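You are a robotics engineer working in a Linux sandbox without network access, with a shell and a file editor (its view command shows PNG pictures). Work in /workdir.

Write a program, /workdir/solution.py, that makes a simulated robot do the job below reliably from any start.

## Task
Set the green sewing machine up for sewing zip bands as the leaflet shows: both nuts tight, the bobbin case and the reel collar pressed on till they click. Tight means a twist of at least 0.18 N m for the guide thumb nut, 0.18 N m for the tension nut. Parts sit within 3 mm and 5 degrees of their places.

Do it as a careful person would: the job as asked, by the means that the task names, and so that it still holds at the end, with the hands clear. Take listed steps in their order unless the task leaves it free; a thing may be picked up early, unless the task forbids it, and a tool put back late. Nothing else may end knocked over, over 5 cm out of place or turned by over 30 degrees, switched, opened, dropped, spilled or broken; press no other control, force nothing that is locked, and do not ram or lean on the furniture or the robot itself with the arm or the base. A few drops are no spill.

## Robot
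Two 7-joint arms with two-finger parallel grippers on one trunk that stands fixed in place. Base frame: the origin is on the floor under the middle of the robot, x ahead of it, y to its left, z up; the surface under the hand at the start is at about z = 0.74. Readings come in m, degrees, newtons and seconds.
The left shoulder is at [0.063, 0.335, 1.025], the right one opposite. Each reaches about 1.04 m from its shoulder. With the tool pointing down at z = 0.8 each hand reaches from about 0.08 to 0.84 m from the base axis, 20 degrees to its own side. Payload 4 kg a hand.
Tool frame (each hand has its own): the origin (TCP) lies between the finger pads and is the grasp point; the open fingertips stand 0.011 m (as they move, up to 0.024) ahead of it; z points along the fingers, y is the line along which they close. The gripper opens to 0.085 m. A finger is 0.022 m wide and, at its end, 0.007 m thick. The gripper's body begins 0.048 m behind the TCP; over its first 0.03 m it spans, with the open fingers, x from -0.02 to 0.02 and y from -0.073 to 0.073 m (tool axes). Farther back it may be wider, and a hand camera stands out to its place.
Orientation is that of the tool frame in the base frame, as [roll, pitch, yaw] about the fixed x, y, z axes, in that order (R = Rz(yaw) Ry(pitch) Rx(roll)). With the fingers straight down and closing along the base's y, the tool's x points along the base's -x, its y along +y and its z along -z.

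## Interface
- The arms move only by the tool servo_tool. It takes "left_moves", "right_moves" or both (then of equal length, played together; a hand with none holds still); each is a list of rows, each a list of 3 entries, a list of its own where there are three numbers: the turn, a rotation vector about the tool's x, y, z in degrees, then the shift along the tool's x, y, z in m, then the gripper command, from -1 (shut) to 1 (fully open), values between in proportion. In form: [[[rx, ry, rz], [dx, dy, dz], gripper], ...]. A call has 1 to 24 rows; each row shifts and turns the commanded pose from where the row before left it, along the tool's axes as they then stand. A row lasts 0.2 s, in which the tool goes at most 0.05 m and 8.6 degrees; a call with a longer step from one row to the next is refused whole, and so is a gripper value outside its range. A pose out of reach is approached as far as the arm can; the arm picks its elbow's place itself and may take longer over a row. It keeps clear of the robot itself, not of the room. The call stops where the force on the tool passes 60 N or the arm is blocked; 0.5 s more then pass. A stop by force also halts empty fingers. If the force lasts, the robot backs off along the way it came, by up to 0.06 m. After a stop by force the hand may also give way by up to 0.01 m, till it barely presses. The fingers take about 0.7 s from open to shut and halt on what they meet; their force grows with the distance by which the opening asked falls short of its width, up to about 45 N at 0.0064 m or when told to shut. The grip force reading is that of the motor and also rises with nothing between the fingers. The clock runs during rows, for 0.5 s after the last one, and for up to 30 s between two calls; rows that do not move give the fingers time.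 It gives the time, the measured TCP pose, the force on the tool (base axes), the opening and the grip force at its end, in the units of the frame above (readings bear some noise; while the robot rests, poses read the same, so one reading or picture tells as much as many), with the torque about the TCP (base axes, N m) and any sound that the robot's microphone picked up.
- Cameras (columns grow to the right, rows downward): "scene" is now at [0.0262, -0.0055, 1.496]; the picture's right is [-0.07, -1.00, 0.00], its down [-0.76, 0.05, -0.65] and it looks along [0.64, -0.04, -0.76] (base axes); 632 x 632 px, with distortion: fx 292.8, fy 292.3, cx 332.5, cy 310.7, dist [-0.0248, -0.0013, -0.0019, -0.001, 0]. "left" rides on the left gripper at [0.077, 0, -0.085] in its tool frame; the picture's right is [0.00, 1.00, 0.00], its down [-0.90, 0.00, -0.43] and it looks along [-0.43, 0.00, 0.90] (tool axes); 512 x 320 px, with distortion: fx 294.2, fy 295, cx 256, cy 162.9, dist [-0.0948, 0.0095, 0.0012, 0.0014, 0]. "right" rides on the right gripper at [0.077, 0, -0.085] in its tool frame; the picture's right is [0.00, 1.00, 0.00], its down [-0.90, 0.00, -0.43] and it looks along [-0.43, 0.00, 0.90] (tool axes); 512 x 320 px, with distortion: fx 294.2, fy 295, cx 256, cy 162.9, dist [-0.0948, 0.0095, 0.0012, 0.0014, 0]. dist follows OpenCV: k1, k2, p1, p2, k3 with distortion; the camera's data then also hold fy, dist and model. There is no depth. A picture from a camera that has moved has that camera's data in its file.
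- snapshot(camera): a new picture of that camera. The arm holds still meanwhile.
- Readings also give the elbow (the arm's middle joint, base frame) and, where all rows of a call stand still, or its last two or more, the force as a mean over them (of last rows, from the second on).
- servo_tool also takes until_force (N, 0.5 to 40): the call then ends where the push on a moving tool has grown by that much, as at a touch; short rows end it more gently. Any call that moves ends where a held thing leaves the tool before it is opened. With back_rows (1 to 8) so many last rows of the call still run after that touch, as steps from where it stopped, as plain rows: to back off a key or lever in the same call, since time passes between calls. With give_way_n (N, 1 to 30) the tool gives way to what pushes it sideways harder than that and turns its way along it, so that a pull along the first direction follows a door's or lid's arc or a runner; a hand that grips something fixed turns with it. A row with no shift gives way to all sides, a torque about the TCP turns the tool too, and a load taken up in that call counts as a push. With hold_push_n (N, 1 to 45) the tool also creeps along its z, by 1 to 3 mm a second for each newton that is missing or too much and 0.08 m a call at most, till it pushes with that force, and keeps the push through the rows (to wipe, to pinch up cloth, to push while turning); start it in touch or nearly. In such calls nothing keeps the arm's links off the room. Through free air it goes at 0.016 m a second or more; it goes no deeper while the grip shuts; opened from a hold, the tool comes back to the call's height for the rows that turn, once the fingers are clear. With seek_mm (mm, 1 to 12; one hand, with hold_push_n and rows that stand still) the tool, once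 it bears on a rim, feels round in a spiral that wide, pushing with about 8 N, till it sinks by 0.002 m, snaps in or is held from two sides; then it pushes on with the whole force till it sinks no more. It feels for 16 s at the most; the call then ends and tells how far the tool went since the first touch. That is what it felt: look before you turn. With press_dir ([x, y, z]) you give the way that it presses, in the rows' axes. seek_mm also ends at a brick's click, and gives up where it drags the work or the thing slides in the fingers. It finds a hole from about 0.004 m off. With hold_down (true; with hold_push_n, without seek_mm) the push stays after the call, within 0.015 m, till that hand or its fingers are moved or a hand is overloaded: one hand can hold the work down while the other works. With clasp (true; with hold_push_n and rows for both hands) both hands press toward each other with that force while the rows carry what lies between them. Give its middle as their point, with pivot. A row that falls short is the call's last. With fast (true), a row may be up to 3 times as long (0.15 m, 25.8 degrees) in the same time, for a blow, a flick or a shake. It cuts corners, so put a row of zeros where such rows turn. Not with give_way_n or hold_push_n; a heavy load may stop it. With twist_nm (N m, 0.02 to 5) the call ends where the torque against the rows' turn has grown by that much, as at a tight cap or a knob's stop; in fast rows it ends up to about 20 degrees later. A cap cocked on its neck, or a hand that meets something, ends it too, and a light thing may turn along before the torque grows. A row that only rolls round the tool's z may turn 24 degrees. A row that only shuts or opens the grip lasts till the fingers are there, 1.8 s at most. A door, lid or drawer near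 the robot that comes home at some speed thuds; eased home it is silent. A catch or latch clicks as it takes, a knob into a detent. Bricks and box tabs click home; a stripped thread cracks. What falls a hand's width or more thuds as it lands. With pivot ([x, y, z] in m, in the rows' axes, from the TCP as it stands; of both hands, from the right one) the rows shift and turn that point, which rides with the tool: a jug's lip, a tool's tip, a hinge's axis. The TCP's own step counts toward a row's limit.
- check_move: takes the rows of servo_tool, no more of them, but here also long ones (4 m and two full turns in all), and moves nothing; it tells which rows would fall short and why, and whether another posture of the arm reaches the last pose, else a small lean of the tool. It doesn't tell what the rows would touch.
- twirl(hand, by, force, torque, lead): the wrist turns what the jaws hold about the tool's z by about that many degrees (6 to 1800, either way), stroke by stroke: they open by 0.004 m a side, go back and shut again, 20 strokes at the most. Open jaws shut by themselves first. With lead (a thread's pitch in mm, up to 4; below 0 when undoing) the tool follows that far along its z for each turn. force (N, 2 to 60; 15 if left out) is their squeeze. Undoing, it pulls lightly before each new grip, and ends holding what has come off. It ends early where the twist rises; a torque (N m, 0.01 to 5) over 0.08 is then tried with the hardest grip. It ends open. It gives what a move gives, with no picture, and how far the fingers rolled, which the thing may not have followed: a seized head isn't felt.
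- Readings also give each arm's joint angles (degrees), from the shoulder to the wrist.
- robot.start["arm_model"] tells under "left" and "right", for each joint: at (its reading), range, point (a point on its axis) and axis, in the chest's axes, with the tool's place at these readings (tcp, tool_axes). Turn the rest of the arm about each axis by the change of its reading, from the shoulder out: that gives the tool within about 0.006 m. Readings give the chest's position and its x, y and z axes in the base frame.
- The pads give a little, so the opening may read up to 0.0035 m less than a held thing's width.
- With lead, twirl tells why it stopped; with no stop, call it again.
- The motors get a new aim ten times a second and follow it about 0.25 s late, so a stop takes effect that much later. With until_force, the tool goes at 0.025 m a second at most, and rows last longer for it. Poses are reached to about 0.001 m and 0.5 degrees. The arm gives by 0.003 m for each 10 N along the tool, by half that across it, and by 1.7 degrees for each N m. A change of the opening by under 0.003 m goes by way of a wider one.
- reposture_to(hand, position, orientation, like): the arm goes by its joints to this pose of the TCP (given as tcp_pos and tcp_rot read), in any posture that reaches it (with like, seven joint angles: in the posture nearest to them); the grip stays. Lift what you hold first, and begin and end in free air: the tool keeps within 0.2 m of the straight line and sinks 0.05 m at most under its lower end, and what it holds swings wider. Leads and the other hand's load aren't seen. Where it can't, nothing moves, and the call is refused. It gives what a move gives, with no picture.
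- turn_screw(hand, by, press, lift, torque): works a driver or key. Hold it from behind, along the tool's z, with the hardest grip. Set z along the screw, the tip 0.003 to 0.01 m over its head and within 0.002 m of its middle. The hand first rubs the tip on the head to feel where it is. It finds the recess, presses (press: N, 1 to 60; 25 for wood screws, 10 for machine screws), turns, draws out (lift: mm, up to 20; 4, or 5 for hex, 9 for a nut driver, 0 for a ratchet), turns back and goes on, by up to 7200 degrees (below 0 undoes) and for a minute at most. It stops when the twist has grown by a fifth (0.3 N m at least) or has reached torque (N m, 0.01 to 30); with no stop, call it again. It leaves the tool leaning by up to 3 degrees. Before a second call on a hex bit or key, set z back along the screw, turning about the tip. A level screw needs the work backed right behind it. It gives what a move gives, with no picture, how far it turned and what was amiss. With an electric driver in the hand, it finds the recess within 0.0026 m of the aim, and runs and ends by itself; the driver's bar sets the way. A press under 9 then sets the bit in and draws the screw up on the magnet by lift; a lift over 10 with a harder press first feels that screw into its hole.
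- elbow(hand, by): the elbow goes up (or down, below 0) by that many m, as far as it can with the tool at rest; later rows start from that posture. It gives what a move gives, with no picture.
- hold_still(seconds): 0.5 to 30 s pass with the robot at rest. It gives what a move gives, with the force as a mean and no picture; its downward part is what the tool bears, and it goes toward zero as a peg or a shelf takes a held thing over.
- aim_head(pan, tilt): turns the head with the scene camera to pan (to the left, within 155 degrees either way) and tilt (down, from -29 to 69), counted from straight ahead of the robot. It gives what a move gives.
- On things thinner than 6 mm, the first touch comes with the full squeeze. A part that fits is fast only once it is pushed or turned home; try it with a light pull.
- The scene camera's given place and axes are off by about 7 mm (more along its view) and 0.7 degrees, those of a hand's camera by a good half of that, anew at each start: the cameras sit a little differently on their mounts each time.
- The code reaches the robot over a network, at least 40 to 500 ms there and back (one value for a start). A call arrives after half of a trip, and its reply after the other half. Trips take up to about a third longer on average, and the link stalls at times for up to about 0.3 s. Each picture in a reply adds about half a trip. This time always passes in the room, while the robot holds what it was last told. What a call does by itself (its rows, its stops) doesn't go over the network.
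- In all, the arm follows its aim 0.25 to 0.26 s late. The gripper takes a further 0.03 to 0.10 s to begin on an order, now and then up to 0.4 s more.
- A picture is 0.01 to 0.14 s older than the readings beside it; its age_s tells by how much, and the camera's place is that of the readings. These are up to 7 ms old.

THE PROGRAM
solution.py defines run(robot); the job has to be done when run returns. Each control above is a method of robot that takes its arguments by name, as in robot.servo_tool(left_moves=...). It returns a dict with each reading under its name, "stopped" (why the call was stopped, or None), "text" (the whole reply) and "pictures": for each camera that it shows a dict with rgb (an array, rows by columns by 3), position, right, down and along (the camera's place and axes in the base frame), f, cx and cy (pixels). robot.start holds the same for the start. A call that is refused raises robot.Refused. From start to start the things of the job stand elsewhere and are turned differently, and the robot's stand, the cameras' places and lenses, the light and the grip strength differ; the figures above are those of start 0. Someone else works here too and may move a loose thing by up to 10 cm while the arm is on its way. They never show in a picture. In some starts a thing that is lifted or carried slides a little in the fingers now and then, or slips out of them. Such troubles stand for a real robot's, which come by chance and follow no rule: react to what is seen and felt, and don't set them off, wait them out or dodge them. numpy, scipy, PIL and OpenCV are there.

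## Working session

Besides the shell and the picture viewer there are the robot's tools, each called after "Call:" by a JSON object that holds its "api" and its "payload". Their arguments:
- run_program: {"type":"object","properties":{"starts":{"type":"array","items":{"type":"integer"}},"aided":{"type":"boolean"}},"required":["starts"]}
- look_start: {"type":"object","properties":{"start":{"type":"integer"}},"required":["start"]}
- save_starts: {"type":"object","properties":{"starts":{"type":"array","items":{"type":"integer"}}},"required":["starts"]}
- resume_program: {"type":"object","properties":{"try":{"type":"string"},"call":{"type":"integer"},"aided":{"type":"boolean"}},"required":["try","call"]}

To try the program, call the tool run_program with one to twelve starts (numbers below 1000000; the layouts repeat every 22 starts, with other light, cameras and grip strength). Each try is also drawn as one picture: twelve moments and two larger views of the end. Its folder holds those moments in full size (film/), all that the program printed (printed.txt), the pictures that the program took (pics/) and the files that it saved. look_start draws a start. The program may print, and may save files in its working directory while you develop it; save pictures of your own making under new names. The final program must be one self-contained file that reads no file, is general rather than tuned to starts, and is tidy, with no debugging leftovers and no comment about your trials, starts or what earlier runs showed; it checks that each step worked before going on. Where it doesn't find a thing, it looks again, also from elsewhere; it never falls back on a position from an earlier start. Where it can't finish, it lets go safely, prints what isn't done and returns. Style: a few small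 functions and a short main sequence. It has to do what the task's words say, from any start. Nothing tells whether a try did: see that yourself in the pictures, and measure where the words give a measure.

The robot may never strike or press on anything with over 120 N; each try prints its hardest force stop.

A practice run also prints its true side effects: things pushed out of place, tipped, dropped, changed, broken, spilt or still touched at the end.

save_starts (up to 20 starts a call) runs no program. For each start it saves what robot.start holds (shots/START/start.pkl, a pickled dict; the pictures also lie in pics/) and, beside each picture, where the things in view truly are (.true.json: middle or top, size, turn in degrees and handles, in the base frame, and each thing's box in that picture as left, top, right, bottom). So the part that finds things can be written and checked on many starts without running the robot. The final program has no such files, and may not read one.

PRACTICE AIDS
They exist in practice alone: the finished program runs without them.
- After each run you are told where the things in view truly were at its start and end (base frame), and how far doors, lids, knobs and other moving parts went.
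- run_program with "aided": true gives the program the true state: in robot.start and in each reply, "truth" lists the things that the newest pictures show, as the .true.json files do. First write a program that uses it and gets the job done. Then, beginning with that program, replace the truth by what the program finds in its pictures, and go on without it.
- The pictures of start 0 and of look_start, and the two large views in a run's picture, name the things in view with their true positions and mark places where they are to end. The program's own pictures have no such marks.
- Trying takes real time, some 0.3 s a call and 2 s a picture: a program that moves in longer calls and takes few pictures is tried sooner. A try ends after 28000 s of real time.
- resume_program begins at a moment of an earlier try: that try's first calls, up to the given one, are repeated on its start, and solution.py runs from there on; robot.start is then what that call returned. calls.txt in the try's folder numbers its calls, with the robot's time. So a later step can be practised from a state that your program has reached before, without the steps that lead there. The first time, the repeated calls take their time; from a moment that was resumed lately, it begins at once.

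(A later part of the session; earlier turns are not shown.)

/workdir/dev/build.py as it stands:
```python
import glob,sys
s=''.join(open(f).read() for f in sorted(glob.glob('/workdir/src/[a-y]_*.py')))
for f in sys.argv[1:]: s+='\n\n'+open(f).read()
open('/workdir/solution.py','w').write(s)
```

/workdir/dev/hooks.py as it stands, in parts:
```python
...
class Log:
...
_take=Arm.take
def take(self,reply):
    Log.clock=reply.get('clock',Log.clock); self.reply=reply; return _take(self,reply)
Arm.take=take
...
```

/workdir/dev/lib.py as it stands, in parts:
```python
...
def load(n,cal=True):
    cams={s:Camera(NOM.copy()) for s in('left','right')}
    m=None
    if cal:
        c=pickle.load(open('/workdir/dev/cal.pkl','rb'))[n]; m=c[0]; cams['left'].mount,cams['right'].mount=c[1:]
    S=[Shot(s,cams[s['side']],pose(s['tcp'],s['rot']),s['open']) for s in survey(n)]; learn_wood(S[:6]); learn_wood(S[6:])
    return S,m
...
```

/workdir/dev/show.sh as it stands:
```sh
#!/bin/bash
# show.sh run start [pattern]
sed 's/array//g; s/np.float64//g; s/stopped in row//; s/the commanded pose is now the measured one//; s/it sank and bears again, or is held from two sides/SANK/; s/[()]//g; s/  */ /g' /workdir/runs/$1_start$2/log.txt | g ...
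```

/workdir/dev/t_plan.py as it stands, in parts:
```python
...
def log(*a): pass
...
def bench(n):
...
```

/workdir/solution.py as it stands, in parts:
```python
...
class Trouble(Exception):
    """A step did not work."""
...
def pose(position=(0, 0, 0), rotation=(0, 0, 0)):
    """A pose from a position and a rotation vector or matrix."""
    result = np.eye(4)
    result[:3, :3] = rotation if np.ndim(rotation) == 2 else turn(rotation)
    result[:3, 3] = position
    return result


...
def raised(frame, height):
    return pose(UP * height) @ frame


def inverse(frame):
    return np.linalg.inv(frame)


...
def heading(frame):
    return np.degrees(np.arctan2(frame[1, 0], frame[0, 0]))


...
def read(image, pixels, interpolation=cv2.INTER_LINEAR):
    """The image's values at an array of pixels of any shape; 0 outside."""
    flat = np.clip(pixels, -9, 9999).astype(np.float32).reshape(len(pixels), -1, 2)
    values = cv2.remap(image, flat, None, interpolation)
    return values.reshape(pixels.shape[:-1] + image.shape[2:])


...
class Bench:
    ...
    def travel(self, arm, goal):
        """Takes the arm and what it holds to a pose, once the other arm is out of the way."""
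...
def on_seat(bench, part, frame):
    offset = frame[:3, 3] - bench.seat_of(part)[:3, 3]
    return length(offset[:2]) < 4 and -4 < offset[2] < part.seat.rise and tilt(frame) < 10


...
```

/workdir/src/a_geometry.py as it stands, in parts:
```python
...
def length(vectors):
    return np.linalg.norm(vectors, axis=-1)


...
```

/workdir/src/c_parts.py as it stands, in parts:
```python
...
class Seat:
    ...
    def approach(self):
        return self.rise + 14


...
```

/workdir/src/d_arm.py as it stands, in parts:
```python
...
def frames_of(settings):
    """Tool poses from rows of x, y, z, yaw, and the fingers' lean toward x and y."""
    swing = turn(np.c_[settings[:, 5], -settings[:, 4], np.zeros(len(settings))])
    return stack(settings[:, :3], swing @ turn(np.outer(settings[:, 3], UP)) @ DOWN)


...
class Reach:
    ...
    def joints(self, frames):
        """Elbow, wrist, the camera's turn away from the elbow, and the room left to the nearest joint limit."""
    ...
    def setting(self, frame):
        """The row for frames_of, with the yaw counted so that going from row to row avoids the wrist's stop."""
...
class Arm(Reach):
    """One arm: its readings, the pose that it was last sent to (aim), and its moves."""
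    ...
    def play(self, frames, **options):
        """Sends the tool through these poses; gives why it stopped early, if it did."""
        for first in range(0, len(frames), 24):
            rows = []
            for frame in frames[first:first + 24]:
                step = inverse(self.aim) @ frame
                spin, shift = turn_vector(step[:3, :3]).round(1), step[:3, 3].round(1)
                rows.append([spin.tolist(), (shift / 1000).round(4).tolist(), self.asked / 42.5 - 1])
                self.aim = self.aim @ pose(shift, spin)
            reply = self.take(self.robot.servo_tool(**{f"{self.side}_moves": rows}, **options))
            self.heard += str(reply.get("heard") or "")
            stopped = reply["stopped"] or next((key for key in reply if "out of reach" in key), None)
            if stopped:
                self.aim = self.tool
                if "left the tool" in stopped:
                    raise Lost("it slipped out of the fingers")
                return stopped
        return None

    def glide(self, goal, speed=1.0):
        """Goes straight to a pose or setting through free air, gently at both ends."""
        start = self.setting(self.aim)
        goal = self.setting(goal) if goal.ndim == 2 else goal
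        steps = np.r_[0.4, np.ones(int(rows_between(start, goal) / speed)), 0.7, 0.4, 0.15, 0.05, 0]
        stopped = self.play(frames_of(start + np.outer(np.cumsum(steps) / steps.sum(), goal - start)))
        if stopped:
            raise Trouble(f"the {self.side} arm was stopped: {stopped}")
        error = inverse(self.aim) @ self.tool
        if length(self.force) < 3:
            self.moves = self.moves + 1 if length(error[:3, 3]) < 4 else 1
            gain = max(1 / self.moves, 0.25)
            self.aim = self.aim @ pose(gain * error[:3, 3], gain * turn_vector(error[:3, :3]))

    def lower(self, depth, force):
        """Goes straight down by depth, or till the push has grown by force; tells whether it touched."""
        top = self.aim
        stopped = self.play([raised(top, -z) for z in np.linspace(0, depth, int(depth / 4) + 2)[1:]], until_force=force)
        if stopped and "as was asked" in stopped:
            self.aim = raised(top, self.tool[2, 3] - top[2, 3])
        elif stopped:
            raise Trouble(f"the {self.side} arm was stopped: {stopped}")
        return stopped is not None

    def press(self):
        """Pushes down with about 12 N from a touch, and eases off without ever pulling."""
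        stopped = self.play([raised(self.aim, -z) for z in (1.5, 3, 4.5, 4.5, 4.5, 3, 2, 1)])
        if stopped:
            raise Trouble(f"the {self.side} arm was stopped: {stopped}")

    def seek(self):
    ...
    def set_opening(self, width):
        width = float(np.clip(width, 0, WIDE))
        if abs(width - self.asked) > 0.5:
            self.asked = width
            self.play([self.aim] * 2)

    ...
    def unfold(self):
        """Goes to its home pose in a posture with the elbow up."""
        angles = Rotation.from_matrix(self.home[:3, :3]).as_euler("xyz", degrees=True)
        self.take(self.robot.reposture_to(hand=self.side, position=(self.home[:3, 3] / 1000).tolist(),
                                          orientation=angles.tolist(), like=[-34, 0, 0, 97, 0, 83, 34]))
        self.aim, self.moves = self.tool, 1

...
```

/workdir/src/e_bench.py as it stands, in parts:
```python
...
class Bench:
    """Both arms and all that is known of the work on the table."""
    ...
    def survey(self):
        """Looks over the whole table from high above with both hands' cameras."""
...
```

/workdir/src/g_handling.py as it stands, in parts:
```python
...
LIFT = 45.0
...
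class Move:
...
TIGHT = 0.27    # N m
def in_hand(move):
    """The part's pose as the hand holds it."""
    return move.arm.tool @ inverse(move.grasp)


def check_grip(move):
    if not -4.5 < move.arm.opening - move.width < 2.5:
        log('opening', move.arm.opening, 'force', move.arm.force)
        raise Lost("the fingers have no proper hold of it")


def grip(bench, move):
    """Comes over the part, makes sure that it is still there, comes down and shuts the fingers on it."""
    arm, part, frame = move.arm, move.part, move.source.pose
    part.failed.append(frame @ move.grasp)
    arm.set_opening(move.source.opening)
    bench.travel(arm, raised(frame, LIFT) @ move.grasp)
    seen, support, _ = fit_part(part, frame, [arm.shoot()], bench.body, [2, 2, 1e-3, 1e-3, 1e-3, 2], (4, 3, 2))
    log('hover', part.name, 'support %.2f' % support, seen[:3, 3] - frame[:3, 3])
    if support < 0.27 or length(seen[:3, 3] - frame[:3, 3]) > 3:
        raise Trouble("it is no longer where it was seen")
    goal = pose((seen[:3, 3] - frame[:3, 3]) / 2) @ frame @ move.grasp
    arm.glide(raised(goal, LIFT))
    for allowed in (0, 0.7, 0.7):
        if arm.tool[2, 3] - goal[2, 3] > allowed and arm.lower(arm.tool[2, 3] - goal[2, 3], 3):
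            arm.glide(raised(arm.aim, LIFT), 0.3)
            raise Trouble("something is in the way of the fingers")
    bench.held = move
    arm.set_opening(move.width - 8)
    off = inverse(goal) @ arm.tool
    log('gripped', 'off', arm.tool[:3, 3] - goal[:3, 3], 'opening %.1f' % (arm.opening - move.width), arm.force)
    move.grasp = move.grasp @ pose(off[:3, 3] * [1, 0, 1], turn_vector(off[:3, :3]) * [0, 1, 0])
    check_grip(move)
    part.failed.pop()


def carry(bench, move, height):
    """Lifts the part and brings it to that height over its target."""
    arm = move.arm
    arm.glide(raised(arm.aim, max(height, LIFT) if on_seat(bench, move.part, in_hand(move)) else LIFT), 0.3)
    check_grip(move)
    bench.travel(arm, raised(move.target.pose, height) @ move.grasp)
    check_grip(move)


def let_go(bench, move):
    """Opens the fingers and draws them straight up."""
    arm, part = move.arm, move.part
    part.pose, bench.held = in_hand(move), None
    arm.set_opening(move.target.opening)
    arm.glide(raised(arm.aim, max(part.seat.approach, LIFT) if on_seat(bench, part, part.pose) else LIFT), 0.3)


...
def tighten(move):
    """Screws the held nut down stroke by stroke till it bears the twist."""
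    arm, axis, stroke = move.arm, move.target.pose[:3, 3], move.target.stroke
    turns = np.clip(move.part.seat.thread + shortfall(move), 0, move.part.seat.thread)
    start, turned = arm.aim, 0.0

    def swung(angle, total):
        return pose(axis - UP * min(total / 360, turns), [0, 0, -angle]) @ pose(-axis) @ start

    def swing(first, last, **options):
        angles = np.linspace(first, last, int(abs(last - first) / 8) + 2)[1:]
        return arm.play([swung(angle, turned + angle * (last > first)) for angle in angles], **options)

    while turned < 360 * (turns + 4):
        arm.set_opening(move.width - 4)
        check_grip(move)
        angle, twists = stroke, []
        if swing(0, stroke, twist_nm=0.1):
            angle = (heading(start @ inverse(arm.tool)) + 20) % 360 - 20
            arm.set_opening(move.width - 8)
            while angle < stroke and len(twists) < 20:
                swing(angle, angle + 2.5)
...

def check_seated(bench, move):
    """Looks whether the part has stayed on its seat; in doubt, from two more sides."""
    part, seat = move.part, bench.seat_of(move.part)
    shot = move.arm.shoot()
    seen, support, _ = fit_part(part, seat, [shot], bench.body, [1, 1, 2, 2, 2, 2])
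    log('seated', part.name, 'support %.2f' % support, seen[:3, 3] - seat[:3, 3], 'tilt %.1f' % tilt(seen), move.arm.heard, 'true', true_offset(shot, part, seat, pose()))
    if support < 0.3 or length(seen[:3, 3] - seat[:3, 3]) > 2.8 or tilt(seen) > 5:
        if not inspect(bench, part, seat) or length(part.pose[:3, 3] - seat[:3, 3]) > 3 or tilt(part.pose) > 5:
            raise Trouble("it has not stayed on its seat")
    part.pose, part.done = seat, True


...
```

```bash
cd /workdir && python - <<'E'
def sub(f,a,b,n=1):
    s=open(f).read(); assert s.count(a)>=1,(f,a); open(f,'w').write(s.replace(a,b) if n==0 else s.replace(a,b,n))
f='src/d_arm.py'
sub(f,'''gives why it stopped early, if it did."""''','''tells whether one of the options has ended that early."""''')
sub(f,'''                return stopped
        return None
''','''                if "seek_mm" not in options and not (reply["stopped"] and "asked" in stopped):
                    raise Trouble(f"the {self.side} arm was stopped: {stopped}")
                return True
        return False
''')
sub(f,'''        stopped = self.play(frames_of(start + np.outer(np.cumsum(steps) / steps.sum(), goal - start)))
        if stopped:
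            raise Trouble(f"the {self.side} arm was stopped: {stopped}")
''','''        self.play(frames_of(start + np.outer(np.cumsum(steps) / steps.sum(), goal - start)))
''')
sub(f,'''        stopped = self.play([raised(top, -z) for z in np.linspace(0, depth, int(depth / 4) + 2)[1:]], until_force=force)
        if stopped and "as was asked" in stopped:
            self.aim = raised(top, self.tool[2, 3] - top[2, 3])
        elif stopped:
            raise Trouble(f"the {self.side} arm was stopped: {stopped}")
        return stopped is not None
''','''        touched = self.play([raised(top, -z) for z in np.linspace(0, depth, int(depth / 4) + 2)[1:]], until_force=force)
        if touched:
            self.aim = raised(top, self.tool[2, 3] - top[2, 3])
        return touched
''')
sub(f,'''        stopped = self.play([raised(self.aim, -z) for z in (1.5, 3, 4.5, 4.5, 4.5, 3, 2, 1)])
        if stopped:
            raise Trouble(f"the {self.side} arm was stopped: {stopped}")
''','''        self.play([raised(self.aim, -z) for z in (1.5, 3, 4.5, 4.5, 4.5, 3, 2, 1)])
''')
sub('src/c_parts.py','return self.rise + 14','return max(self.rise + 14, 30)')
f='src/g_handling.py'
sub(f,'max(height, LIFT) if on_seat(bench, move.part, in_hand(move)) else LIFT','headroom(bench, move)')
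sub(f,'max(part.seat.approach, LIFT) if on_seat(bench, part, part.pose) else LIFT','headroom(bench, move)')
sub(f,'''    arm, part = move.arm, move.part
    part.pose, bench.held = in_hand(move), None
''','''    arm = move.arm
    move.part.pose, bench.held = in_hand(move), None
''')
sub(f,'''def grip(bench, move):''','''def headroom(bench, move, frame):
    """How far the hand goes straight up from, and down to, the part at this pose."""
    return move.part.seat.approach if on_seat(bench, move.part, frame) else LIFT


def grip(bench, move):''')
sub(f,'headroom(bench, move))','headroom(bench, move, in_hand(move)))',0)
sub(f,'''    part.failed.append(frame @ move.grasp)
''','''    height = headroom(bench, move, frame)
    part.failed.append(frame @ move.grasp)
''')
sub(f,'bench.travel(arm, raised(frame, LIFT) @ move.grasp)','bench.travel(arm, raised(frame, height) @ move.grasp)')
sub(f,'arm.glide(raised(goal, LIFT))','arm.glide(raised(goal, height))')
sub(f,'''            arm.glide(raised(arm.aim, LIFT), 0.3)
            raise''','''            arm.glide(raised(goal, height), 0.3)
            raise''')
s=open(f).read()
a,b=s.index('    while turned < 360 * (turns + 4):'),s.index('def check_seated')
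s=s[:a]+'''    def nip_up(angle):
        """Turns on in small steps with the hardest grip; gives the angle reached and whether the nut is tight."""
        arm.set_opening(move.width - 8)
        twists = []
        while angle < stroke and len(twists) < 20 and sum(twists[-3:]) / 3 < TIGHT:
            swing(angle, angle + 2.5)
            angle += 2.5
            twists.append((arm.torque + np.cross(arm.tool[:3, 3] - axis, arm.force) / 1000)[2])
        log('twists', np.round(np.multiply(twists, 100)).astype(int), 'at %.0f' % (turned + angle), arm.heard)
        return angle, sum(twists[-3:]) / 3 >= TIGHT

    while not tight:
        if turned > 360 * (turns + 4):
            raise Trouble("it does not get tight")
        arm.set_opening(move.width - 4)
        check_grip(move)
        angle = stroke
        if swing(0, stroke, twist_nm=0.1):
            angle, tight = nip_up((heading(start @ inverse(arm.tool)) + 20) % 360 - 20)
        turned += angle
        arm.set_opening(move.target.opening)
        swing(angle, 0)
    if turned < 360 * (turns - 2.5):
        raise Trouble("it binds before it is screwed down")


'''+s[b:]
s=s.replace('start, turned = arm.aim, 0.0','start, turned, tight = arm.aim, 0.0, False')
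open(f,'w').write(s)
E
grep -n "headroom" src/*.py; OMP_NUM_THREADS=1 python dev/t_plan.py 0 19 2>&1 | head -11 | cut -c1-200; python dev/build.py dev/hooks.py && python -m pyflakes solution.py 2>/dev/null | head
```

```text
src/g_handling.py:126:def headroom(bench, move, frame):
src/g_handling.py:134:    height = headroom(bench, move, frame)
src/g_handling.py:160:    arm.glide(raised(arm.aim, headroom(bench, move, in_hand(move))), 0.3)
src/g_handling.py:171:    arm.glide(raised(arm.aim, headroom(bench, move, in_hand(move))), 0.3)
bobbin case
    0r-12/0,5 19l-12/0,6 t 0.6 small spare 0 0
large bobbin
    0r-18/0,0 19l-18/0,0 t 0.2 small spare 0 0
bay cover plate
    0l-12/0,0 19l-12/0,0 t 0.4 small spare 0 0
zip guide
    0r-25/0,5 19r-25/0,1 t 0.4 small spare 0 0
      (0, 'zip guide', 'ASIDE', 'r', 43.6, 25, 0, 0, 16, 0, 10, 135, 0, 5.1)
      (19, 'zip guide', 'ASIDE', 'r', 37.2, 18, 0, 0, 16, 0, 10, 315, 0, 0.7)
guide thumb nut
```

Call:
{"api": "run_program", "payload": {"starts": [3,10,16,18,19,20,6,12], "aided": true}}

```text
start 3: the program ran to its end; ended at 1195 s after 517 calls; force stops 0; side effects: zm disc1 is still touched; picture: runs/034_start3/film.png
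truly, at the start (base frame, m): large bobbin middle [0.537, 0.36, 0.761], turned -93.0 degrees; bay cover plate middle [0.699, 0.261, 0.755], turned -79.0 degrees; zip guide middle [0.711, -0.566, 0.747], turned 161.0 degrees; tension disc middle [0.522, -0.404, 0.759], turned -87.0 degrees; tension disc middle [0.526, -0.471, 0.759], turned -87.0 degrees; tension spring middle [0.512, 0.191, 0.749], turned 83.0 degrees; cone dish middle [0.662, -0.4, 0.761], turned -87.0 degrees; small thread cone middle [0.804, -0.207, 0.791], turned 36.0 degrees; zip reel middle [0.747, 0.097, 0.755], turned -16.0 degrees; bobbin case middle [0.439, 0.195, 0.746], turned 31.0 degrees; guide thumb nut middle [0.875, -0.233, 0.748], turned -59.0 degrees; tension nut middle [0.439, 0.066, 0.748], turned -73.0 degrees; reel collar middle [0.599, 0.122, 0.756], turned 143.0 degrees; parts block middle [0.605, 0.324, 0.748], turned -93.0 degrees
truly, at the end (base frame, m): bay cover plate middle [0.592, 0.049, 0.78], turned -90.0 degrees; zip guide middle [0.527, -0.046, 0.783], turned -90.0 degrees; tension disc middle [0.522, -0.404, 0.759], turned -87.0 degrees; tension disc middle [0.33, -0.52, 1.08], turned 64.0 degrees; tension spring middle [0.512, 0.191, 0.749], turned 83.0 degrees; cone dish middle [0.662, -0.4, 0.761], turned -87.0 degrees; small thread cone middle [0.804, -0.207, 0.791], turned 36.0 degrees; zip reel middle [0.747, 0.097, 0.755], turned -16.0 degrees; guide thumb nut middle [0.527, -0.084, 0.789], turned 38.0 degrees; tension nut middle [0.439, 0.066, 0.748], turned -73.0 degrees; reel collar middle [0.599, 0.122, 0.756], turned 143.0 degrees; scrap tray middle [0.567, 0.57, 0.752], turned -90.0 degrees; brass thumb nut middle [0.587, 0.775, 0.86], turned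 -90.0 degrees
Stopped: the tension disc could not be fitted: the right arm was stopped: right hand out of reach, approached as far as the arm can. Not done: tension disc, tension disc, tension spring, tension nut, cone dish, small thread cone, zip reel, reel collar
The hands may not be clear: the right arm was stopped: right hand out of reach, approached as far as the arm can.

start 10: the program ran to its end; ended at 1146 s after 597 calls; force stops 0; side effects: none; picture: runs/034_start10/film.png
truly, at the start (base frame, m): large bobbin middle [0.556, 0.308, 0.761], turned -93.0 degrees; bay cover plate middle [0.728, 0.282, 0.755], turned 4.0 degrees; tension disc middle [0.574, -0.437, 0.759], turned -100.0 degrees; tension disc middle [0.563, -0.504, 0.759], turned -100.0 degrees; tension spring middle [0.577, 0.361, 0.749], turned 89.0 degrees; cone dish middle [0.712, -0.465, 0.761], turned -100.0 degrees; small thread cone middle [0.417, -0.361, 0.791], turned 49.0 degrees; zip reel middle [0.784, -0.024, 0.755], turned 177.0 degrees; bobbin case middle [0.435, 0.182, 0.746], turned -145.0 degrees; guide thumb nut middle [0.6, -0.383, 0.748], turned 159.0 degrees; tension nut middle [0.336, 0.26, 0.748], turned -7.0 degrees; reel collar middle [0.445, -0.077, 0.746], turned -80.0 degrees
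truly, at the end (base frame, m): bay cover plate middle [0.592, 0.048, 0.78], turned -90.0 degrees; zip guide middle [0.527, -0.046, 0.783], turned -90.0 degrees; tension disc middle [0.574, -0.437, 0.759], turned -100.0 degrees; tension disc middle [0.563, -0.504, 0.759], turned -100.0 degrees; tension spring middle [0.577, 0.361, 0.749], turned 89.0 degrees; cone dish middle [0.712, -0.465, 0.761], turned -100.0 degrees; small thread cone middle [0.417, -0.361, 0.791], turned 49.0 degrees; zip reel middle [0.784, -0.024, 0.755], turned 177.0 degrees; guide thumb nut middle [0.384, -0.114, 0.753], turned -23.0 degrees; tension nut middle [0.336, 0.26, 0.748], turned -7.0 degrees; reel collar middle [0.445, -0.077, 0.746], turned -80.0 degrees; scrap tray middle [0.567, 0.57, 0.752], turned -90.0 degrees; brass thumb nut middle [0.587, 0.775, 0.86], turned -90.0 degrees
Stopped: the guide thumb nut is nowhere to be seen. Not done: guide thumb nut, tension disc, tension disc, tension spring, tension nut, cone dish, small thread cone, zip reel, reel collar

start 16: the program ran to its end; ended at 2048 s after 1169 calls; force stops 0; side effects: none; picture: runs/034_start16/film.png
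truly, at the start (base frame, m): large bobbin middle [0.54, 0.349, 0.761], turned -104.0 degrees; bay cover plate middle [0.677, 0.385, 0.752], turned -179.0 degrees; zip guide middle [0.827, -0.457, 0.747], turned -172.0 degrees; tension disc middle [0.51, -0.443, 0.759], turned -99.0 degrees; tension disc middle [0.499, -0.51, 0.759], turned -99.0 degrees; tension spring middle [0.485, 0.271, 0.757], turned -54.0 degrees; cone dish middle [0.647, -0.47, 0.761], turned -99.0 degrees; small thread cone middle [0.745, -0.207, 0.791], turned 35.0 degrees; zip reel middle [0.828, -0.085, 0.755], turned -58.0 degrees; bobbin case middle [0.534, 0.231, 0.75], turned -162.0 degrees; guide thumb nut middle [0.754, -0.303, 0.748], turned 58.0 degrees; tension nut middle [0.426, 0.054, 0.748], turned 42.0 degrees; reel collar middle [0.654, 0.123, 0.756], turned 61.0 degrees
truly, at the end (base frame, m): bay cover plate middle [0.593, 0.048, 0.78], turned -90.0 degrees; zip guide middle [0.526, -0.046, 0.783], turned -90.0 degrees; tension disc middle [0.602, -0.085, 0.961], turned -119.0 degrees; tension disc middle [0.602, -0.085, 0.954], turned -156.0 degrees; tension spring middle [0.472, 0.275, 0.747], turned -104.0 degrees; cone dish middle [0.647, -0.47, 0.761], turned -99.0 degrees; small thread cone middle [0.745, -0.207, 0.791], turned 35.0 degrees; zip reel middle [0.828, -0.085, 0.755], turned -58.0 degrees; guide thumb nut middle [0.527, -0.084, 0.789], turned 91.0 degrees; tension nut middle [0.426, 0.054, 0.748], turned 42.0 degrees; reel collar middle [0.654, 0.123, 0.756], turned 61.0 degrees; scrap tray middle [0.567, 0.57, 0.752], turned -90.0 degrees; parts block middle [0.573, -0.488, 0.748], turned -99.0 degrees; brass thumb nut middle [0.587, 0.775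, 0.86], turned -90.0 degrees
Stopped: the tension spring is nowhere to be seen. Not done: tension spring, tension nut, cone dish, small thread cone, zip reel, reel collar

start 18: the program ran to its end; ended at 1929 s after 858 calls; force stops 0; side effects: none; picture: runs/034_start18/film.png
truly, at the start (base frame, m): large bobbin middle [0.515, 0.248, 0.761], turned -87.0 degrees; bay cover plate middle [0.381, 0.277, 0.747], turned -88.0 degrees; zip guide middle [0.577, -0.579, 0.755], turned -33.0 degrees; tension disc middle [0.493, -0.441, 0.759], turned -123.0 degrees; tension disc middle [0.456, -0.499, 0.759], turned -123.0 degrees; tension spring middle [0.546, 0.11, 0.763], turned 150.0 degrees; cone dish middle [0.608, -0.521, 0.761], turned -123.0 degrees; small thread cone middle [0.858, -0.236, 0.791], turned 32.0 degrees; zip reel middle [0.452, -0.134, 0.755], turned 91.0 degrees; bobbin case middle [0.442, 0.085, 0.746], turned 52.0 degrees; guide thumb nut middle [0.824, -0.438, 0.748], turned -14.0 degrees; tension nut middle [0.725, 0.335, 0.748], turned 45.0 degrees; reel collar middle [0.565, 0.393, 0.746], turned 104.0 degrees
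truly, at the end (base frame, m): bay cover plate middle [0.592, -0.002, 0.78], turned -90.0 degrees; zip guide middle [0.527, -0.096, 0.783], turned -90.0 degrees; tension disc middle [0.602, -0.135, 0.961], turned -88.0 degrees; tension disc middle [0.602, -0.135, 0.954], turned 121.0 degrees; tension spring middle [0.601, -0.136, 0.974], turned 95.0 degrees; cone dish middle [0.607, -0.352, 0.761], turned -99.0 degrees; small thread cone middle [0.608, -0.351, 0.811], turned 88.0 degrees; zip reel middle [0.552, 0.092, 0.769], turned -6.0 degrees; guide thumb nut middle [0.527, -0.134, 0.789], turned 3.0 degrees; tension nut middle [0.602, -0.135, 0.991], turned -32.0 degrees; reel collar middle [0.552, 0.092, 0.791], turned 159.0 degrees; brass thumb nut middle [0.587, 0.725, 0.86], turned -90.0 degrees; parts block middle [0.533, -0.509, 0.748], turned -123.0 degrees; scrap tray middle [0.567, 0.52, 0.752], turned -90.0 degrees; seat spring middle [0.587, 0.725, 0.821], turned -90.0 degrees

start 19: the program ran to its end; ended at 1707 s after 874 calls; force stops 0; side effects: none; picture: runs/034_start19/film.png
truly, at the start (base frame, m): large bobbin middle [0.472, 0.459, 0.761], turned -99.0 degrees; bay cover plate middle [0.664, 0.272, 0.757], turned 104.0 degrees; zip guide middle [0.824, -0.306, 0.747], turned 95.0 degrees; tension disc middle [0.484, -0.292, 0.759], turned -115.0 degrees; tension disc middle [0.455, -0.353, 0.759], turned -115.0 degrees; tension spring middle [0.476, 0.122, 0.749], turned -2.0 degrees; cone dish middle [0.608, -0.356, 0.761], turned -115.0 degrees; small thread cone middle [0.803, 0.001, 0.791], turned -132.0 degrees; zip reel middle [0.714, 0.424, 0.755], turned 2.0 degrees; bobbin case middle [0.442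, 0.067, 0.746], turned 27.0 degrees; guide thumb nut middle [0.645, -0.208, 0.758], turned 40.0 degrees; tension nut middle [0.473, 0.225, 0.754], turned 89.0 degrees; reel collar middle [0.356, 0.19, 0.746], turned -148.0 degrees; parts block middle [0.532, -0.353, 0.748], turned -115.0 degrees
truly, at the end (base frame, m): bay cover plate middle [0.591, 0.148, 0.78], turned -90.0 degrees; zip guide middle [0.527, 0.054, 0.783], turned -90.0 degrees; tension disc middle [0.601, 0.016, 0.954], turned 34.0 degrees; tension disc middle [0.602, 0.015, 0.961], turned 43.0 degrees; cone dish middle [0.607, -0.202, 0.761], turned 173.0 degrees; small thread cone middle [0.607, -0.202, 0.811], turned -65.0 degrees; zip reel middle [0.552, 0.243, 0.769], turned 59.0 degrees; guide thumb nut middle [0.527, 0.016, 0.789], turned -125.0 degrees; tension nut middle [0.602, 0.015, 0.991], turned -162.0 degrees; reel collar middle [0.552, 0.242, 0.791], turned -60.0 degrees; parts block middle [0.536, 0.415, 0.748], turned -99.0 degrees; parts block middle [0.532, -0.353, 0.748], turned -115.0 degrees

start 20: the program ran to its end; ended at 1323 s after 674 calls; force stops 0; side effects: none; picture: runs/034_start20/film.png
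truly, at the start (base frame, m): large bobbin middle [0.523, 0.407, 0.761], turned -91.0 degrees; bay cover plate middle [0.679, 0.351, 0.755], turned 92.0 degrees; zip guide middle [0.535, -0.214, 0.757], turned 113.0 degrees; tension disc middle [0.48, -0.308, 0.759], turned -91.0 degrees; tension disc middle [0.479, -0.376, 0.759], turned -91.0 degrees; cone dish middle [0.62, -0.314, 0.761], turned -91.0 degrees; small thread cone middle [0.721, -0.479, 0.791], turned -30.0 degrees; zip reel middle [0.425, 0.032, 0.755], turned -142.0 degrees; bobbin case middle [0.458, 0.485, 0.746], turned -179.0 degrees; guide thumb nut middle [0.765, -0.188, 0.748], turned -20.0 degrees; tension nut middle [0.633, 0.521, 0.748], turned 13.0 degrees; parts block middle [0.549, -0.343, 0.748], turned -91.0 degrees
truly, at the end (base frame, m): bay cover plate middle [0.591, 0.149, 0.78], turned -90.0 degrees; zip guide middle [0.527, 0.053, 0.783], turned -90.0 degrees; tension disc middle [0.602, 0.014, 0.961], turned 173.0 degrees; cone dish middle [0.607, -0.202, 0.761], turned -47.0 degrees; small thread cone middle [0.607, -0.203, 0.811], turned 61.0 degrees; zip reel middle [0.551, 0.242, 0.769], turned 103.0 degrees; guide thumb nut middle [0.527, 0.016, 0.789], turned 18.0 degrees; tension nut middle [0.602, 0.015, 0.991], turned 99.0 degrees; reel collar middle [0.552, 0.242, 0.791], turned 113.0 degrees

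start 6: the program ran to its end; ended at 1700 s after 721 calls; force stops 0; side effects: none; picture: runs/034_start6/film.png
truly, at the start (base frame, m): large bobbin middle [0.568, 0.387, 0.761], turned -99.0 degrees; bay cover plate middle [0.7, 0.409, 0.754], turned 51.0 degrees; zip guide middle [0.464, -0.537, 0.747], turned -144.0 degrees; tension disc middle [0.526, -0.352, 0.759], turned -88.0 degrees; tension disc middle [0.528, -0.42, 0.759], turned -88.0 degrees; tension spring middle [0.702, 0.09, 0.749], turned 41.0 degrees; cone dish middle [0.666, -0.352, 0.761], turned -88.0 degrees; small thread cone middle [0.594, -0.534, 0.791], turned 77.0 degrees; bobbin case middle [0.602, 0.196, 0.756], turned 9.0 degrees; guide thumb nut middle [0.859, -0.125, 0.748], turned -144.0 degrees; tension nut middle [0.662, 0.178, 0.758], turned -28.0 degrees; reel collar middle [0.387, 0.11, 0.746], turned -14.0 degrees; parts block middle [0.597, -0.385, 0.748], turned -88.0 degrees
truly, at the end (base frame, m): bay cover plate middle [0.592, 0.098, 0.78], turned -89.0 degrees; zip guide middle [0.528, 0.005, 0.783], turned -90.0 degrees; tension disc middle [0.602, -0.034, 0.954], turned 176.0 degrees; tension disc middle [0.601, -0.035, 0.961], turned -165.0 degrees; tension spring middle [0.602, -0.036, 0.974], turned 5.0 degrees; cone dish middle [0.607, -0.251, 0.761], turned -55.0 degrees; small thread cone middle [0.607, -0.253, 0.811], turned 121.0 degrees; zip reel middle [0.551, 0.193, 0.769], turned -56.0 degrees; guide thumb nut middle [0.527, -0.034, 0.789], turned 130.0 degrees; tension nut middle [0.602, -0.035, 0.991], turned -105.0 degrees; reel collar middle [0.552, 0.192, 0.791], turned 28.0 degrees; scrap tray middle [0.567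, 0.62, 0.752], turned -90.0 degrees

start 12: the program ran to its end; ended at 1557 s after 758 calls; force stops 0; side effects: none; picture: runs/034_start12/film.png
truly, at the start (base frame, m): large bobbin middle [0.527, 0.415, 0.761], turned -90.0 degrees; bay cover plate middle [0.733, 0.462, 0.752], turned 64.0 degrees; tension disc middle [0.525, -0.303, 0.759], turned -88.0 degrees; tension disc middle [0.527, -0.371, 0.759], turned -88.0 degrees; tension spring middle [0.454, 0.246, 0.749], turned 146.0 degrees; cone dish middle [0.666, -0.304, 0.761], turned -88.0 degrees; small thread cone middle [0.557, -0.486, 0.791], turned 125.0 degrees; zip reel middle [0.738, 0.269, 0.755], turned 83.0 degrees; bobbin case middle [0.602, 0.269, 0.756], turned 124.0 degrees; tension nut middle [0.353, 0.346, 0.748], turned -171.0 degrees; reel collar middle [0.543, 0.506, 0.746], turned -125.0 degrees
truly, at the end (base frame, m): bay cover plate middle [0.592, 0.148, 0.78], turned -89.0 degrees; zip guide middle [0.528, 0.055, 0.783], turned -90.0 degrees; tension disc middle [0.601, 0.015, 0.954], turned -163.0 degrees; tension disc middle [0.601, 0.015, 0.961], turned 160.0 degrees; tension spring middle [0.601, 0.015, 0.974], turned -95.0 degrees; cone dish middle [0.607, -0.202, 0.761], turned -61.0 degrees; small thread cone middle [0.606, -0.202, 0.811], turned 154.0 degrees; zip reel middle [0.552, 0.243, 0.769], turned -42.0 degrees; guide thumb nut middle [0.527, 0.016, 0.789], turned 35.0 degrees; tension nut middle [0.602, 0.015, 0.991], turned -145.0 degrees; reel collar middle [0.552, 0.242, 0.791], turned -101.0 degrees
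```

```bash
cd /workdir; sed -n '1p;5p;10p;30p' /tmp/mon.txt; for s in 3 10 16 18 19 20 6 12; do echo == $s; dev/show.sh 034 $s 'TROUBLE|STOCK|opening -|opening [0-9]+\.[0-9]+ force$|Trace|Error' | grep -v gripped | cut -c1-130 | awk '{k=$0; sub(/^\[[ 0-9]*\]/,"",k); if(k!=p) print; p=k}'; done
```

```text
== 3
[1112] TROUBLE tension disc the right arm was stopped: right hand out of reach, approached as far as the arm can
== 10
[ 284] TROUBLE bay cover plate it slipped out of the fingers
[ 575] TROUBLE guide thumb nut it slipped out of the fingers
[ 740] TROUBLE guide thumb nut the right arm was stopped: right hand out of reach, approached as far as the arm can
== 16
[ 169] TROUBLE bobbin case it slipped out of the fingers
[1089] TROUBLE tension spring it slipped out of the fingers
[1234] TROUBLE tension spring no camera gets a view of it
== 18
[ 330] TROUBLE bay cover plate it slipped out of the fingers
[1235] TROUBLE tension spring it is no longer where it was seen
== 19
[ 358] TROUBLE zip guide it is no longer where it was seen
[1519] TROUBLE small thread cone it slipped out of the fingers
== 20
== 6
== 12
[ 925] TROUBLE tension disc it slipped out of the fingers
[1400] TROUBLE small thread cone it slipped out of the fingerssed: can't read /tmp/mon.txt: No such file or directory
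```

```bash
cd /workdir && dev/show.sh 034 3 | awk '/tension disc/{f=1} f' | awk '{k=$0; sub(/^\[[ 0-9]*\]/,"",k); if(k!=p) print; p=k}' | head -20; echo; dev/show.sh 034 10 | awk '/guide thumb nut/{f=1} f' | cut -c1-150 | head -50
```

```text
[ 974] inspect tension disc [ 522. -403. 756.] -> [ 525.9, -471.6, 756. ], 0, 'sure 0.83', 'shots', 55, 'true', [ 0.1, 0.6, -0.4], 0, None
[ 974] inspect tension disc [ 526. -471. 756.] -> None
[1112] TROUBLE tension disc the right arm was stopped: right hand out of reach, approached as far as the arm can
[1130] inspect tension disc [ 526. -472. 756.] -> [ 525.6, -471.2, 756. ], 0, 'sure 0.83', 'shots', 76, 'true', [ 0.3, 0.2, -0.4], 0, None
[1130] MOVE fit tension disc right w 32 lean 0 tilt 0 [526, -471, 780, 30, 0, 0] 16 0.0 0.0 -> [602, -85, 975, 246, 0, 0] 10 0.4 0.0
[1147] hover tension disc support 0.79 [ 1.1 -0. 0. ]
[1155] gripped off [ 1.5 -0.3 -0.3] opening -0.2 [-0.1 -0.2 0.2]
[1167] TROUBLE tension disc the right arm was stopped: right hand out of reach, approached as far as the arm can
[1195] END

[ 540] inspect guide thumb nut [ 600. -384. 738.] -> [ 600.5, -383.9, 756.6], 180, 'sure 0.46', 'shots', 49, 'true', [-0.6, 0.9, -0.6], 180, None
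[ 540] MOVE set_down guide thumb nut right w 25.6 lean 45 tilt 180 [589, -377, 767, 327, 38, -24] 16 7.5 0.0 -> [392, 8, 766, 135, 32, -32] 10 2.0 0.0
[ 554] hover guide thumb nut support 0.55 [ 0.1 0.8 -0. ]
[ 561] gripped off [ 0. -0.2 0.2] opening -0.4 [-0.2 0.1 0.1]
[ 575] TROUBLE guide thumb nut it slipped out of the fingers
[ 575] opening 17.2 force [0.5 0.1 0.4]
[ 627] inspect guide thumb nut [430. -78. 740.] -> None
[ 740] TROUBLE guide thumb nut the right arm was stopped: right hand out of reach, approached as far as the arm can
[ 783] inspect guide thumb nut [430. -78. 740.] -> None
[ 912] inspect guide thumb nut [ 387. -107. 752.] -> None
[1032] inspect guide thumb nut [ 387. -107. 752.] -> None
[1146] END
```

```bash
cd /workdir && dev/show.sh 034 3 | awk '/seated guide thumb/{f=1} f' | cut -c1-150 | head -12; awk '$2>1100' runs/034_start3/calls.txt | tr '\n' ';' | sed 's/servo_tool/sv/g'
```

```text
[ 926] seated guide thumb nut support 0.58 [0.1 0.4 0.6] tilt 0.4 true [-0. , -0.2, 0.3], 0, None
[ 974] inspect tension disc [ 522. -403. 756.] -> [ 525.9, -471.6, 756. ], 0, 'sure 0.83', 'shots', 55, 'true', [ 0.1, 0.6, -0.4], 0, None
[ 974] inspect tension disc [ 526. -471. 756.] -> None
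[1112] TROUBLE tension disc the right arm was stopped: right hand out of reach, approached as far as the arm can
[1130] inspect tension disc [ 526. -472. 756.] -> [ 525.6, -471.2, 756. ], 0, 'sure 0.83', 'shots', 76, 'true', [ 0.3, 0.2, -0.4], 0, None
[1130] MOVE fit tension disc right w 32 lean 0 tilt 0 [526, -471, 780, 30, 0, 0] 16 0.0 0.0 -> [602, -85, 975, 246, 0, 0] 10 0.4 0.0
[1147] hover tension disc support 0.79 [ 1.1 -0. 0. ]
[1155] gripped off [ 1.5 -0.3 -0.3] opening -0.2 [-0.1 -0.2 0.2]
[1167] TROUBLE tension disc the right arm was stopped: right hand out of reach, approached as far as the arm can
[1168] TROUBLE tension disc the right arm was stopped: right hand out of reach, approached as far as the arm can
[1170] TROUBLE tension disc the right arm was stopped: right hand out of reach, approached as far as the arm can
[1171] TROUBLE tension disc the right arm was stopped: right hand out of reach, approached as far as the arm can
475 1100.1 s snapshot;476 1105.1 s sv;477 1106.5 s elbow;478 1108.1 s hold_still;479 1108.5 s snapshot;480 1112.1 s sv;481 1116.3 s sv;482 1119.6 s elbow;483 1121.0 s hold_still;484 1121.5 s snapshot;485 1126.5 s sv;486 1128.7 s elbow;487 1130.2 s hold_still;488 1130.7 s snapshot;489 1133.8 s sv;490 1139.6 s sv;491 1143.6 s sv;492 1145.1 s elbow;493 1146.7 s hold_still;494 1147.1 s snapshot;495 1149.5 s sv;496 1153.0 s sv;497 1155.2 s sv;498 1157.9 s sv;499 1162.8 s sv;500 1166.9 s sv;501 1168.3 s sv;502 1169.8 s sv;503 1171.2 s sv;504 1172.6 s sv;505 1173.9 s sv;506 1175.3 s sv;507 1176.7 s sv;508 1178.0 s sv;509 1179.4 s sv;510 1180.9 s sv;511 1182.3 s sv;512 1183.6 s sv;513 1185.0 s sv;514 1186.3 s sv;515 1187.7 s sv;516 1191.9 s sv;517 1194.6 s elbow;
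```

View /workdir/runs/034_start3/film.png

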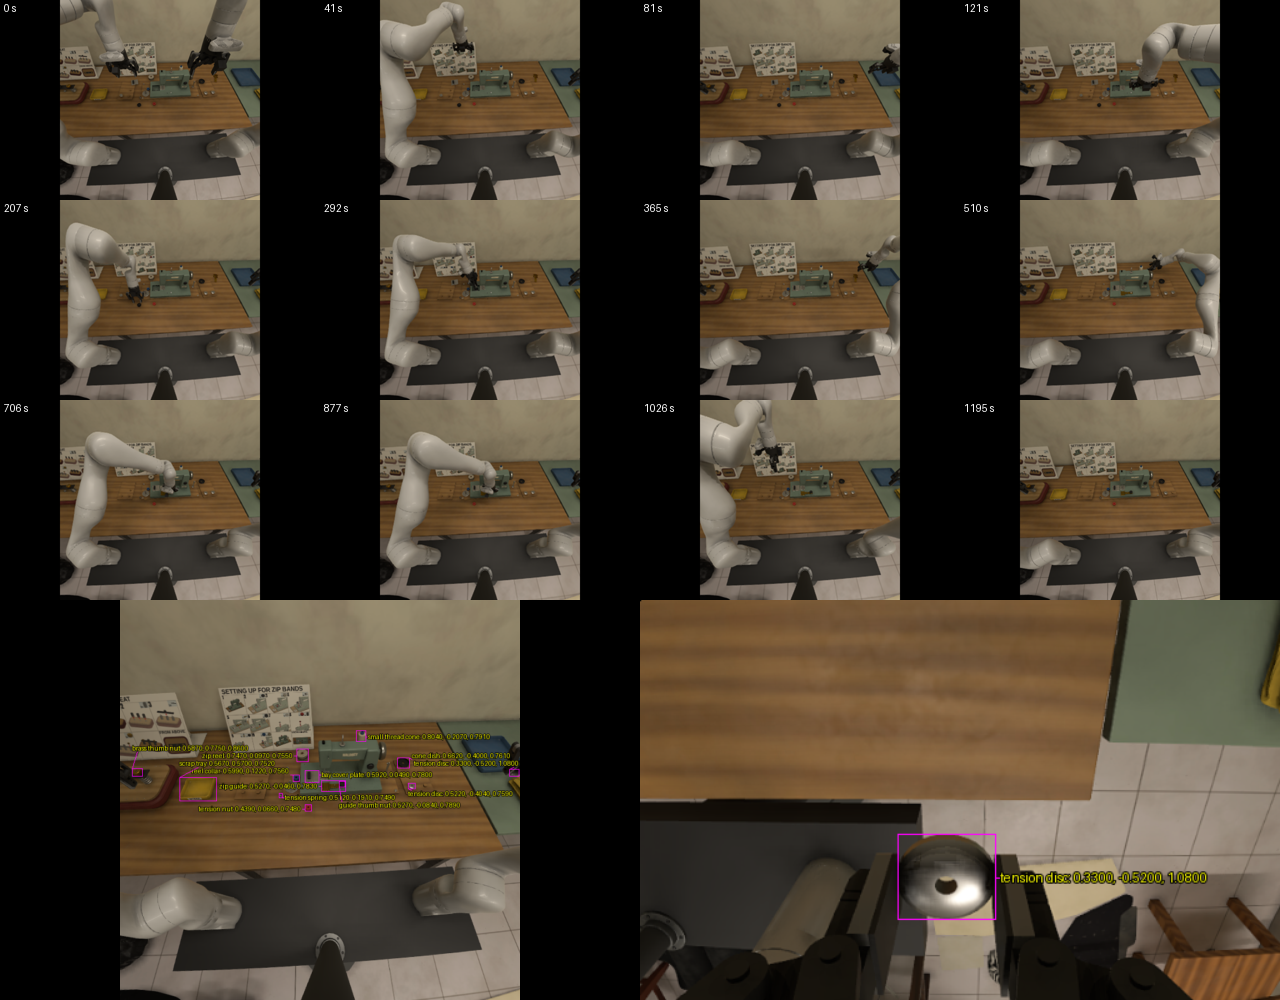

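```bash
cd /workdir && cat > solution.py <<'E'
def run(robot):
    s=robot.start
    open('log.txt','w').write(str({k:v for k,v in s.items() if k.startswith('right') or k in('stopped','clock','heard')})+'\n'+str({k:v['range'] if isinstance(v,dict) and 'range' in v else v for k,v in s.get('arm_model',{}).get('right',{}).items()}))
E
python - <<'E'
import pickle
s=pickle.load(open('/workdir/shots/3/start.pkl','rb'))
m=s['arm_model']['right']
print(type(m), m.keys() if isinstance(m,dict) else len(m))
print([j['range'] for j in m['joints']] if 'joints' in m else m)
E
for s in 3 10 16 18 19 20 6 12; do echo $s $(grep -c elbow runs/034_start$s/calls.txt); done; awk '$2>725 && $2<745' runs/034_start10/calls.txt | tr '\n' ';'
```

```text
<class 'dict'> dict_keys(['at', 'range', 'point', 'axis', 'slides', 'tcp', 'tool_axes'])
{'at': [22.9, -0.59, -5.17, 80.37, -0.05, 100.21, 151.94], 'range': [[-175.0, 175.0], [-126.0, 126.0], [-175.0, 175.0], [2.0, 145.0], [-175.0, 175.0], [-117.0, 117.0], [-175.0, 175.0]], 'point': [[0.06, -0.33, -0.1284], [0.0621, -0.335, 0.0], [0.0626, -0.3417, 0.2104], [0.0576, -0.3369, 0.4207], [0.2355, -0.2347, 0.4577], [0.3274, -0.1855, 0.4765], [0.3274, -0.1853, 0.309]], 'axis': [[0.0, 0.0, 1.0], [-0.3892, 0.9212, 0.0], [0.0095, 0.004, -0.9999], [-0.4706, 0.8823, -0.0009], [-0.8683, -0.4633, -0.1774], [-0.4708, 0.8823, 0.0], [-0.0001, 0.0, 1.0]], 'slides': [False, False, False, False, False, False, False], 'tcp': [0.3274, -0.1853, 0.167], 'tool_axes': [[-1.0, -0.0004, -0.0001], [-0.0004, 1.0, 0.0], [0.0001, 0.0, -1.0]]}
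3 29
10 43
16 44
18 21
19 17
20 13
6 17
12 23
352 727.5 s servo_tool;353 728.7 s elbow;354 729.8 s hold_still;355 729.9 s snapshot;356 734.4 s servo_tool;357 735.6 s elbow;358 736.8 s hold_still;359 736.9 s snapshot;360 739.9 s servo_tool;361 744.0 s servo_tool;
```

Call:
{"api": "resume_program", "payload": {"try": "034_start3", "call": 500}}

```text
start 3: the program ran to its end; ended at 1141 s after 0 calls; force stops 2, the hardest at 71 N; side effects: none; picture: runs/035_start3/film.png
truly, at the start (base frame, m): large bobbin middle [0.537, 0.36, 0.761], turned -93.0 degrees; bay cover plate middle [0.699, 0.261, 0.755], turned -79.0 degrees; zip guide middle [0.711, -0.566, 0.747], turned 161.0 degrees; tension disc middle [0.522, -0.404, 0.759], turned -87.0 degrees; tension disc middle [0.526, -0.471, 0.759], turned -87.0 degrees; tension spring middle [0.512, 0.191, 0.749], turned 83.0 degrees; cone dish middle [0.662, -0.4, 0.761], turned -87.0 degrees; small thread cone middle [0.804, -0.207, 0.791], turned 36.0 degrees; zip reel middle [0.747, 0.097, 0.755], turned -16.0 degrees; bobbin case middle [0.439, 0.195, 0.746], turned 31.0 degrees; guide thumb nut middle [0.875, -0.233, 0.748], turned -59.0 degrees; tension nut middle [0.439, 0.066, 0.748], turned -73.0 degrees; reel collar middle [0.599, 0.122, 0.756], turned 143.0 degrees; parts block middle [0.605, 0.324, 0.748], turned -93.0 degrees
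truly, at the end (base frame, m): large bobbin middle [0.592, 0.048, 0.767], turned -28.0 degrees; bay cover plate middle [0.592, 0.049, 0.782], turned -90.0 degrees; zip guide middle [0.527, -0.046, 0.783], turned -91.0 degrees; tension disc middle [0.522, -0.404, 0.759], turned -87.0 degrees; tension disc middle [0.526, -0.471, 0.759], turned -87.0 degrees; tension spring middle [0.512, 0.191, 0.749], turned 83.0 degrees; cone dish middle [0.662, -0.4, 0.761], turned -87.0 degrees; small thread cone middle [0.804, -0.207, 0.791], turned 36.0 degrees; zip reel middle [0.747, 0.097, 0.755], turned -16.0 degrees; bobbin case middle [0.592, 0.048, 0.765], turned 88.0 degrees; guide thumb nut middle [0.504, -0.055, 0.789], turned 94.0 degrees; tension nut middle [0.439, 0.066, 0.748], turned -73.0 degrees; reel collar middle [0.599, 0.122, 0.756], turned 143.0 degrees; parts block middle [0.605, 0.324, 0.748], turned -93.0 degrees; leaflet middle [0.895, 0.249, 0.873], turned -90.0 degrees
```

```bash
cd /workdir && cat runs/035_start3/log.txt | cut -c1-900
```

```text
{'stopped': None, 'clock': 1140.3, 'right_tcp_pos': [0.3987, -0.0137, 1.0896], 'right_tcp_rot': [175.9, 0.8, -4.6], 'right_force': [-0.2, -0.7, -0.6], 'right_ft_torque': [-0.02, -0.01, -0.02], 'right_opening': 0.0244, 'right_gripper_force': 0.0, 'right_joint angles': [47.5, 23.5, 5.3, 68.7, 0.0, 91.4, -47.1], 'right_elbow': [0.1787, -0.2083, 1.4106], 'right hand out of reach, approached as far as the arm can': 'row 8 (row 8: the arm would meet the other arm; short by 0.017 m and 6.0 degrees)', "right joints allow a turn about the tool's z of": [140.0, 0.0]}
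{'at': [22.9, -0.59, -5.17, 80.37, -0.05, 100.21, 151.94], 'range': [[-175.0, 175.0], [-126.0, 126.0], [-175.0, 175.0], [2.0, 145.0], [-175.0, 175.0], [-117.0, 117.0], [-175.0, 175.0]], 'point': [[0.06, -0.33, -0.1284], [0.0621, -0.335, 0.0], [0.0626, -0.3417, 0.2104], [0.0576, -0.3369, 0.4207], [0.2355, -0.2347, 0.4577], [0.3274, -0.1855, 0.4765], [0.3274, -0.1853, 0.309]], 'axis': [[0.0, 0.0, 1.0], [-0.3892, 0.9212, 0.0], [0.0095, 0.004, -0.9999], [-0.4706, 0.8823, -0.0009], [-0.8683, -0.4633, -0.1774], [-0.4708, 0.8823, 0.0], [-0.0001, 0.0, 1.0]], 'slides': [False, False, False, False, False, False, False], 'tcp': [0.3274, -0.1853, 0.167], 'tool_axes': [[-1.0, -0.0004, -0.0001], [-0.0004, 1.0, 0.0], [0.0001, 0.0, -1.0]]}
```

```bash
cd /workdir && python - <<'E'
s=open('dev/hooks.py').read()
s=s.replace("""    Log.clock=reply.get('clock',Log.clock); self.reply=reply; return _take(self,reply)""","""    Log.clock=reply.get('clock',Log.clock); self.reply=reply; _take(self,reply)
    Log.q=getattr(Log,'q',None) or open('joints.txt','w')
    print('%.0f'%Log.clock,self.side[0],np.round(reply[self.side+'_joint angles']).astype(int),'elbow off %.0f'%length(self.elbow-self.joints(self.tool[None])[0][0]),self.setting(self.tool).round().astype(int),file=Log.q,flush=True)
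    for k in reply:
        if 'out of reach' in k: log('REACH',reply[k],reply['left_joint angles'],reply['right_joint angles'],reply['left_tcp_pos'],reply['right_tcp_pos'])
    return reply""")
open('dev/hooks.py','w').write(s)
open('dev/x1.py','w').write('''
def run(robot):
    bench=Bench(robot)
    Arm.shoot=lambda s:None
    globals()['learn_wood']=lambda s:None
    try:
        for arm in bench.arms: arm.unfold()
        for _ in range(4): bench.survey()
    except Exception: log(traceback.format_exc())
''')
E
python dev/build.py dev/hooks.py dev/x1.py
```

```text
(no output)
```

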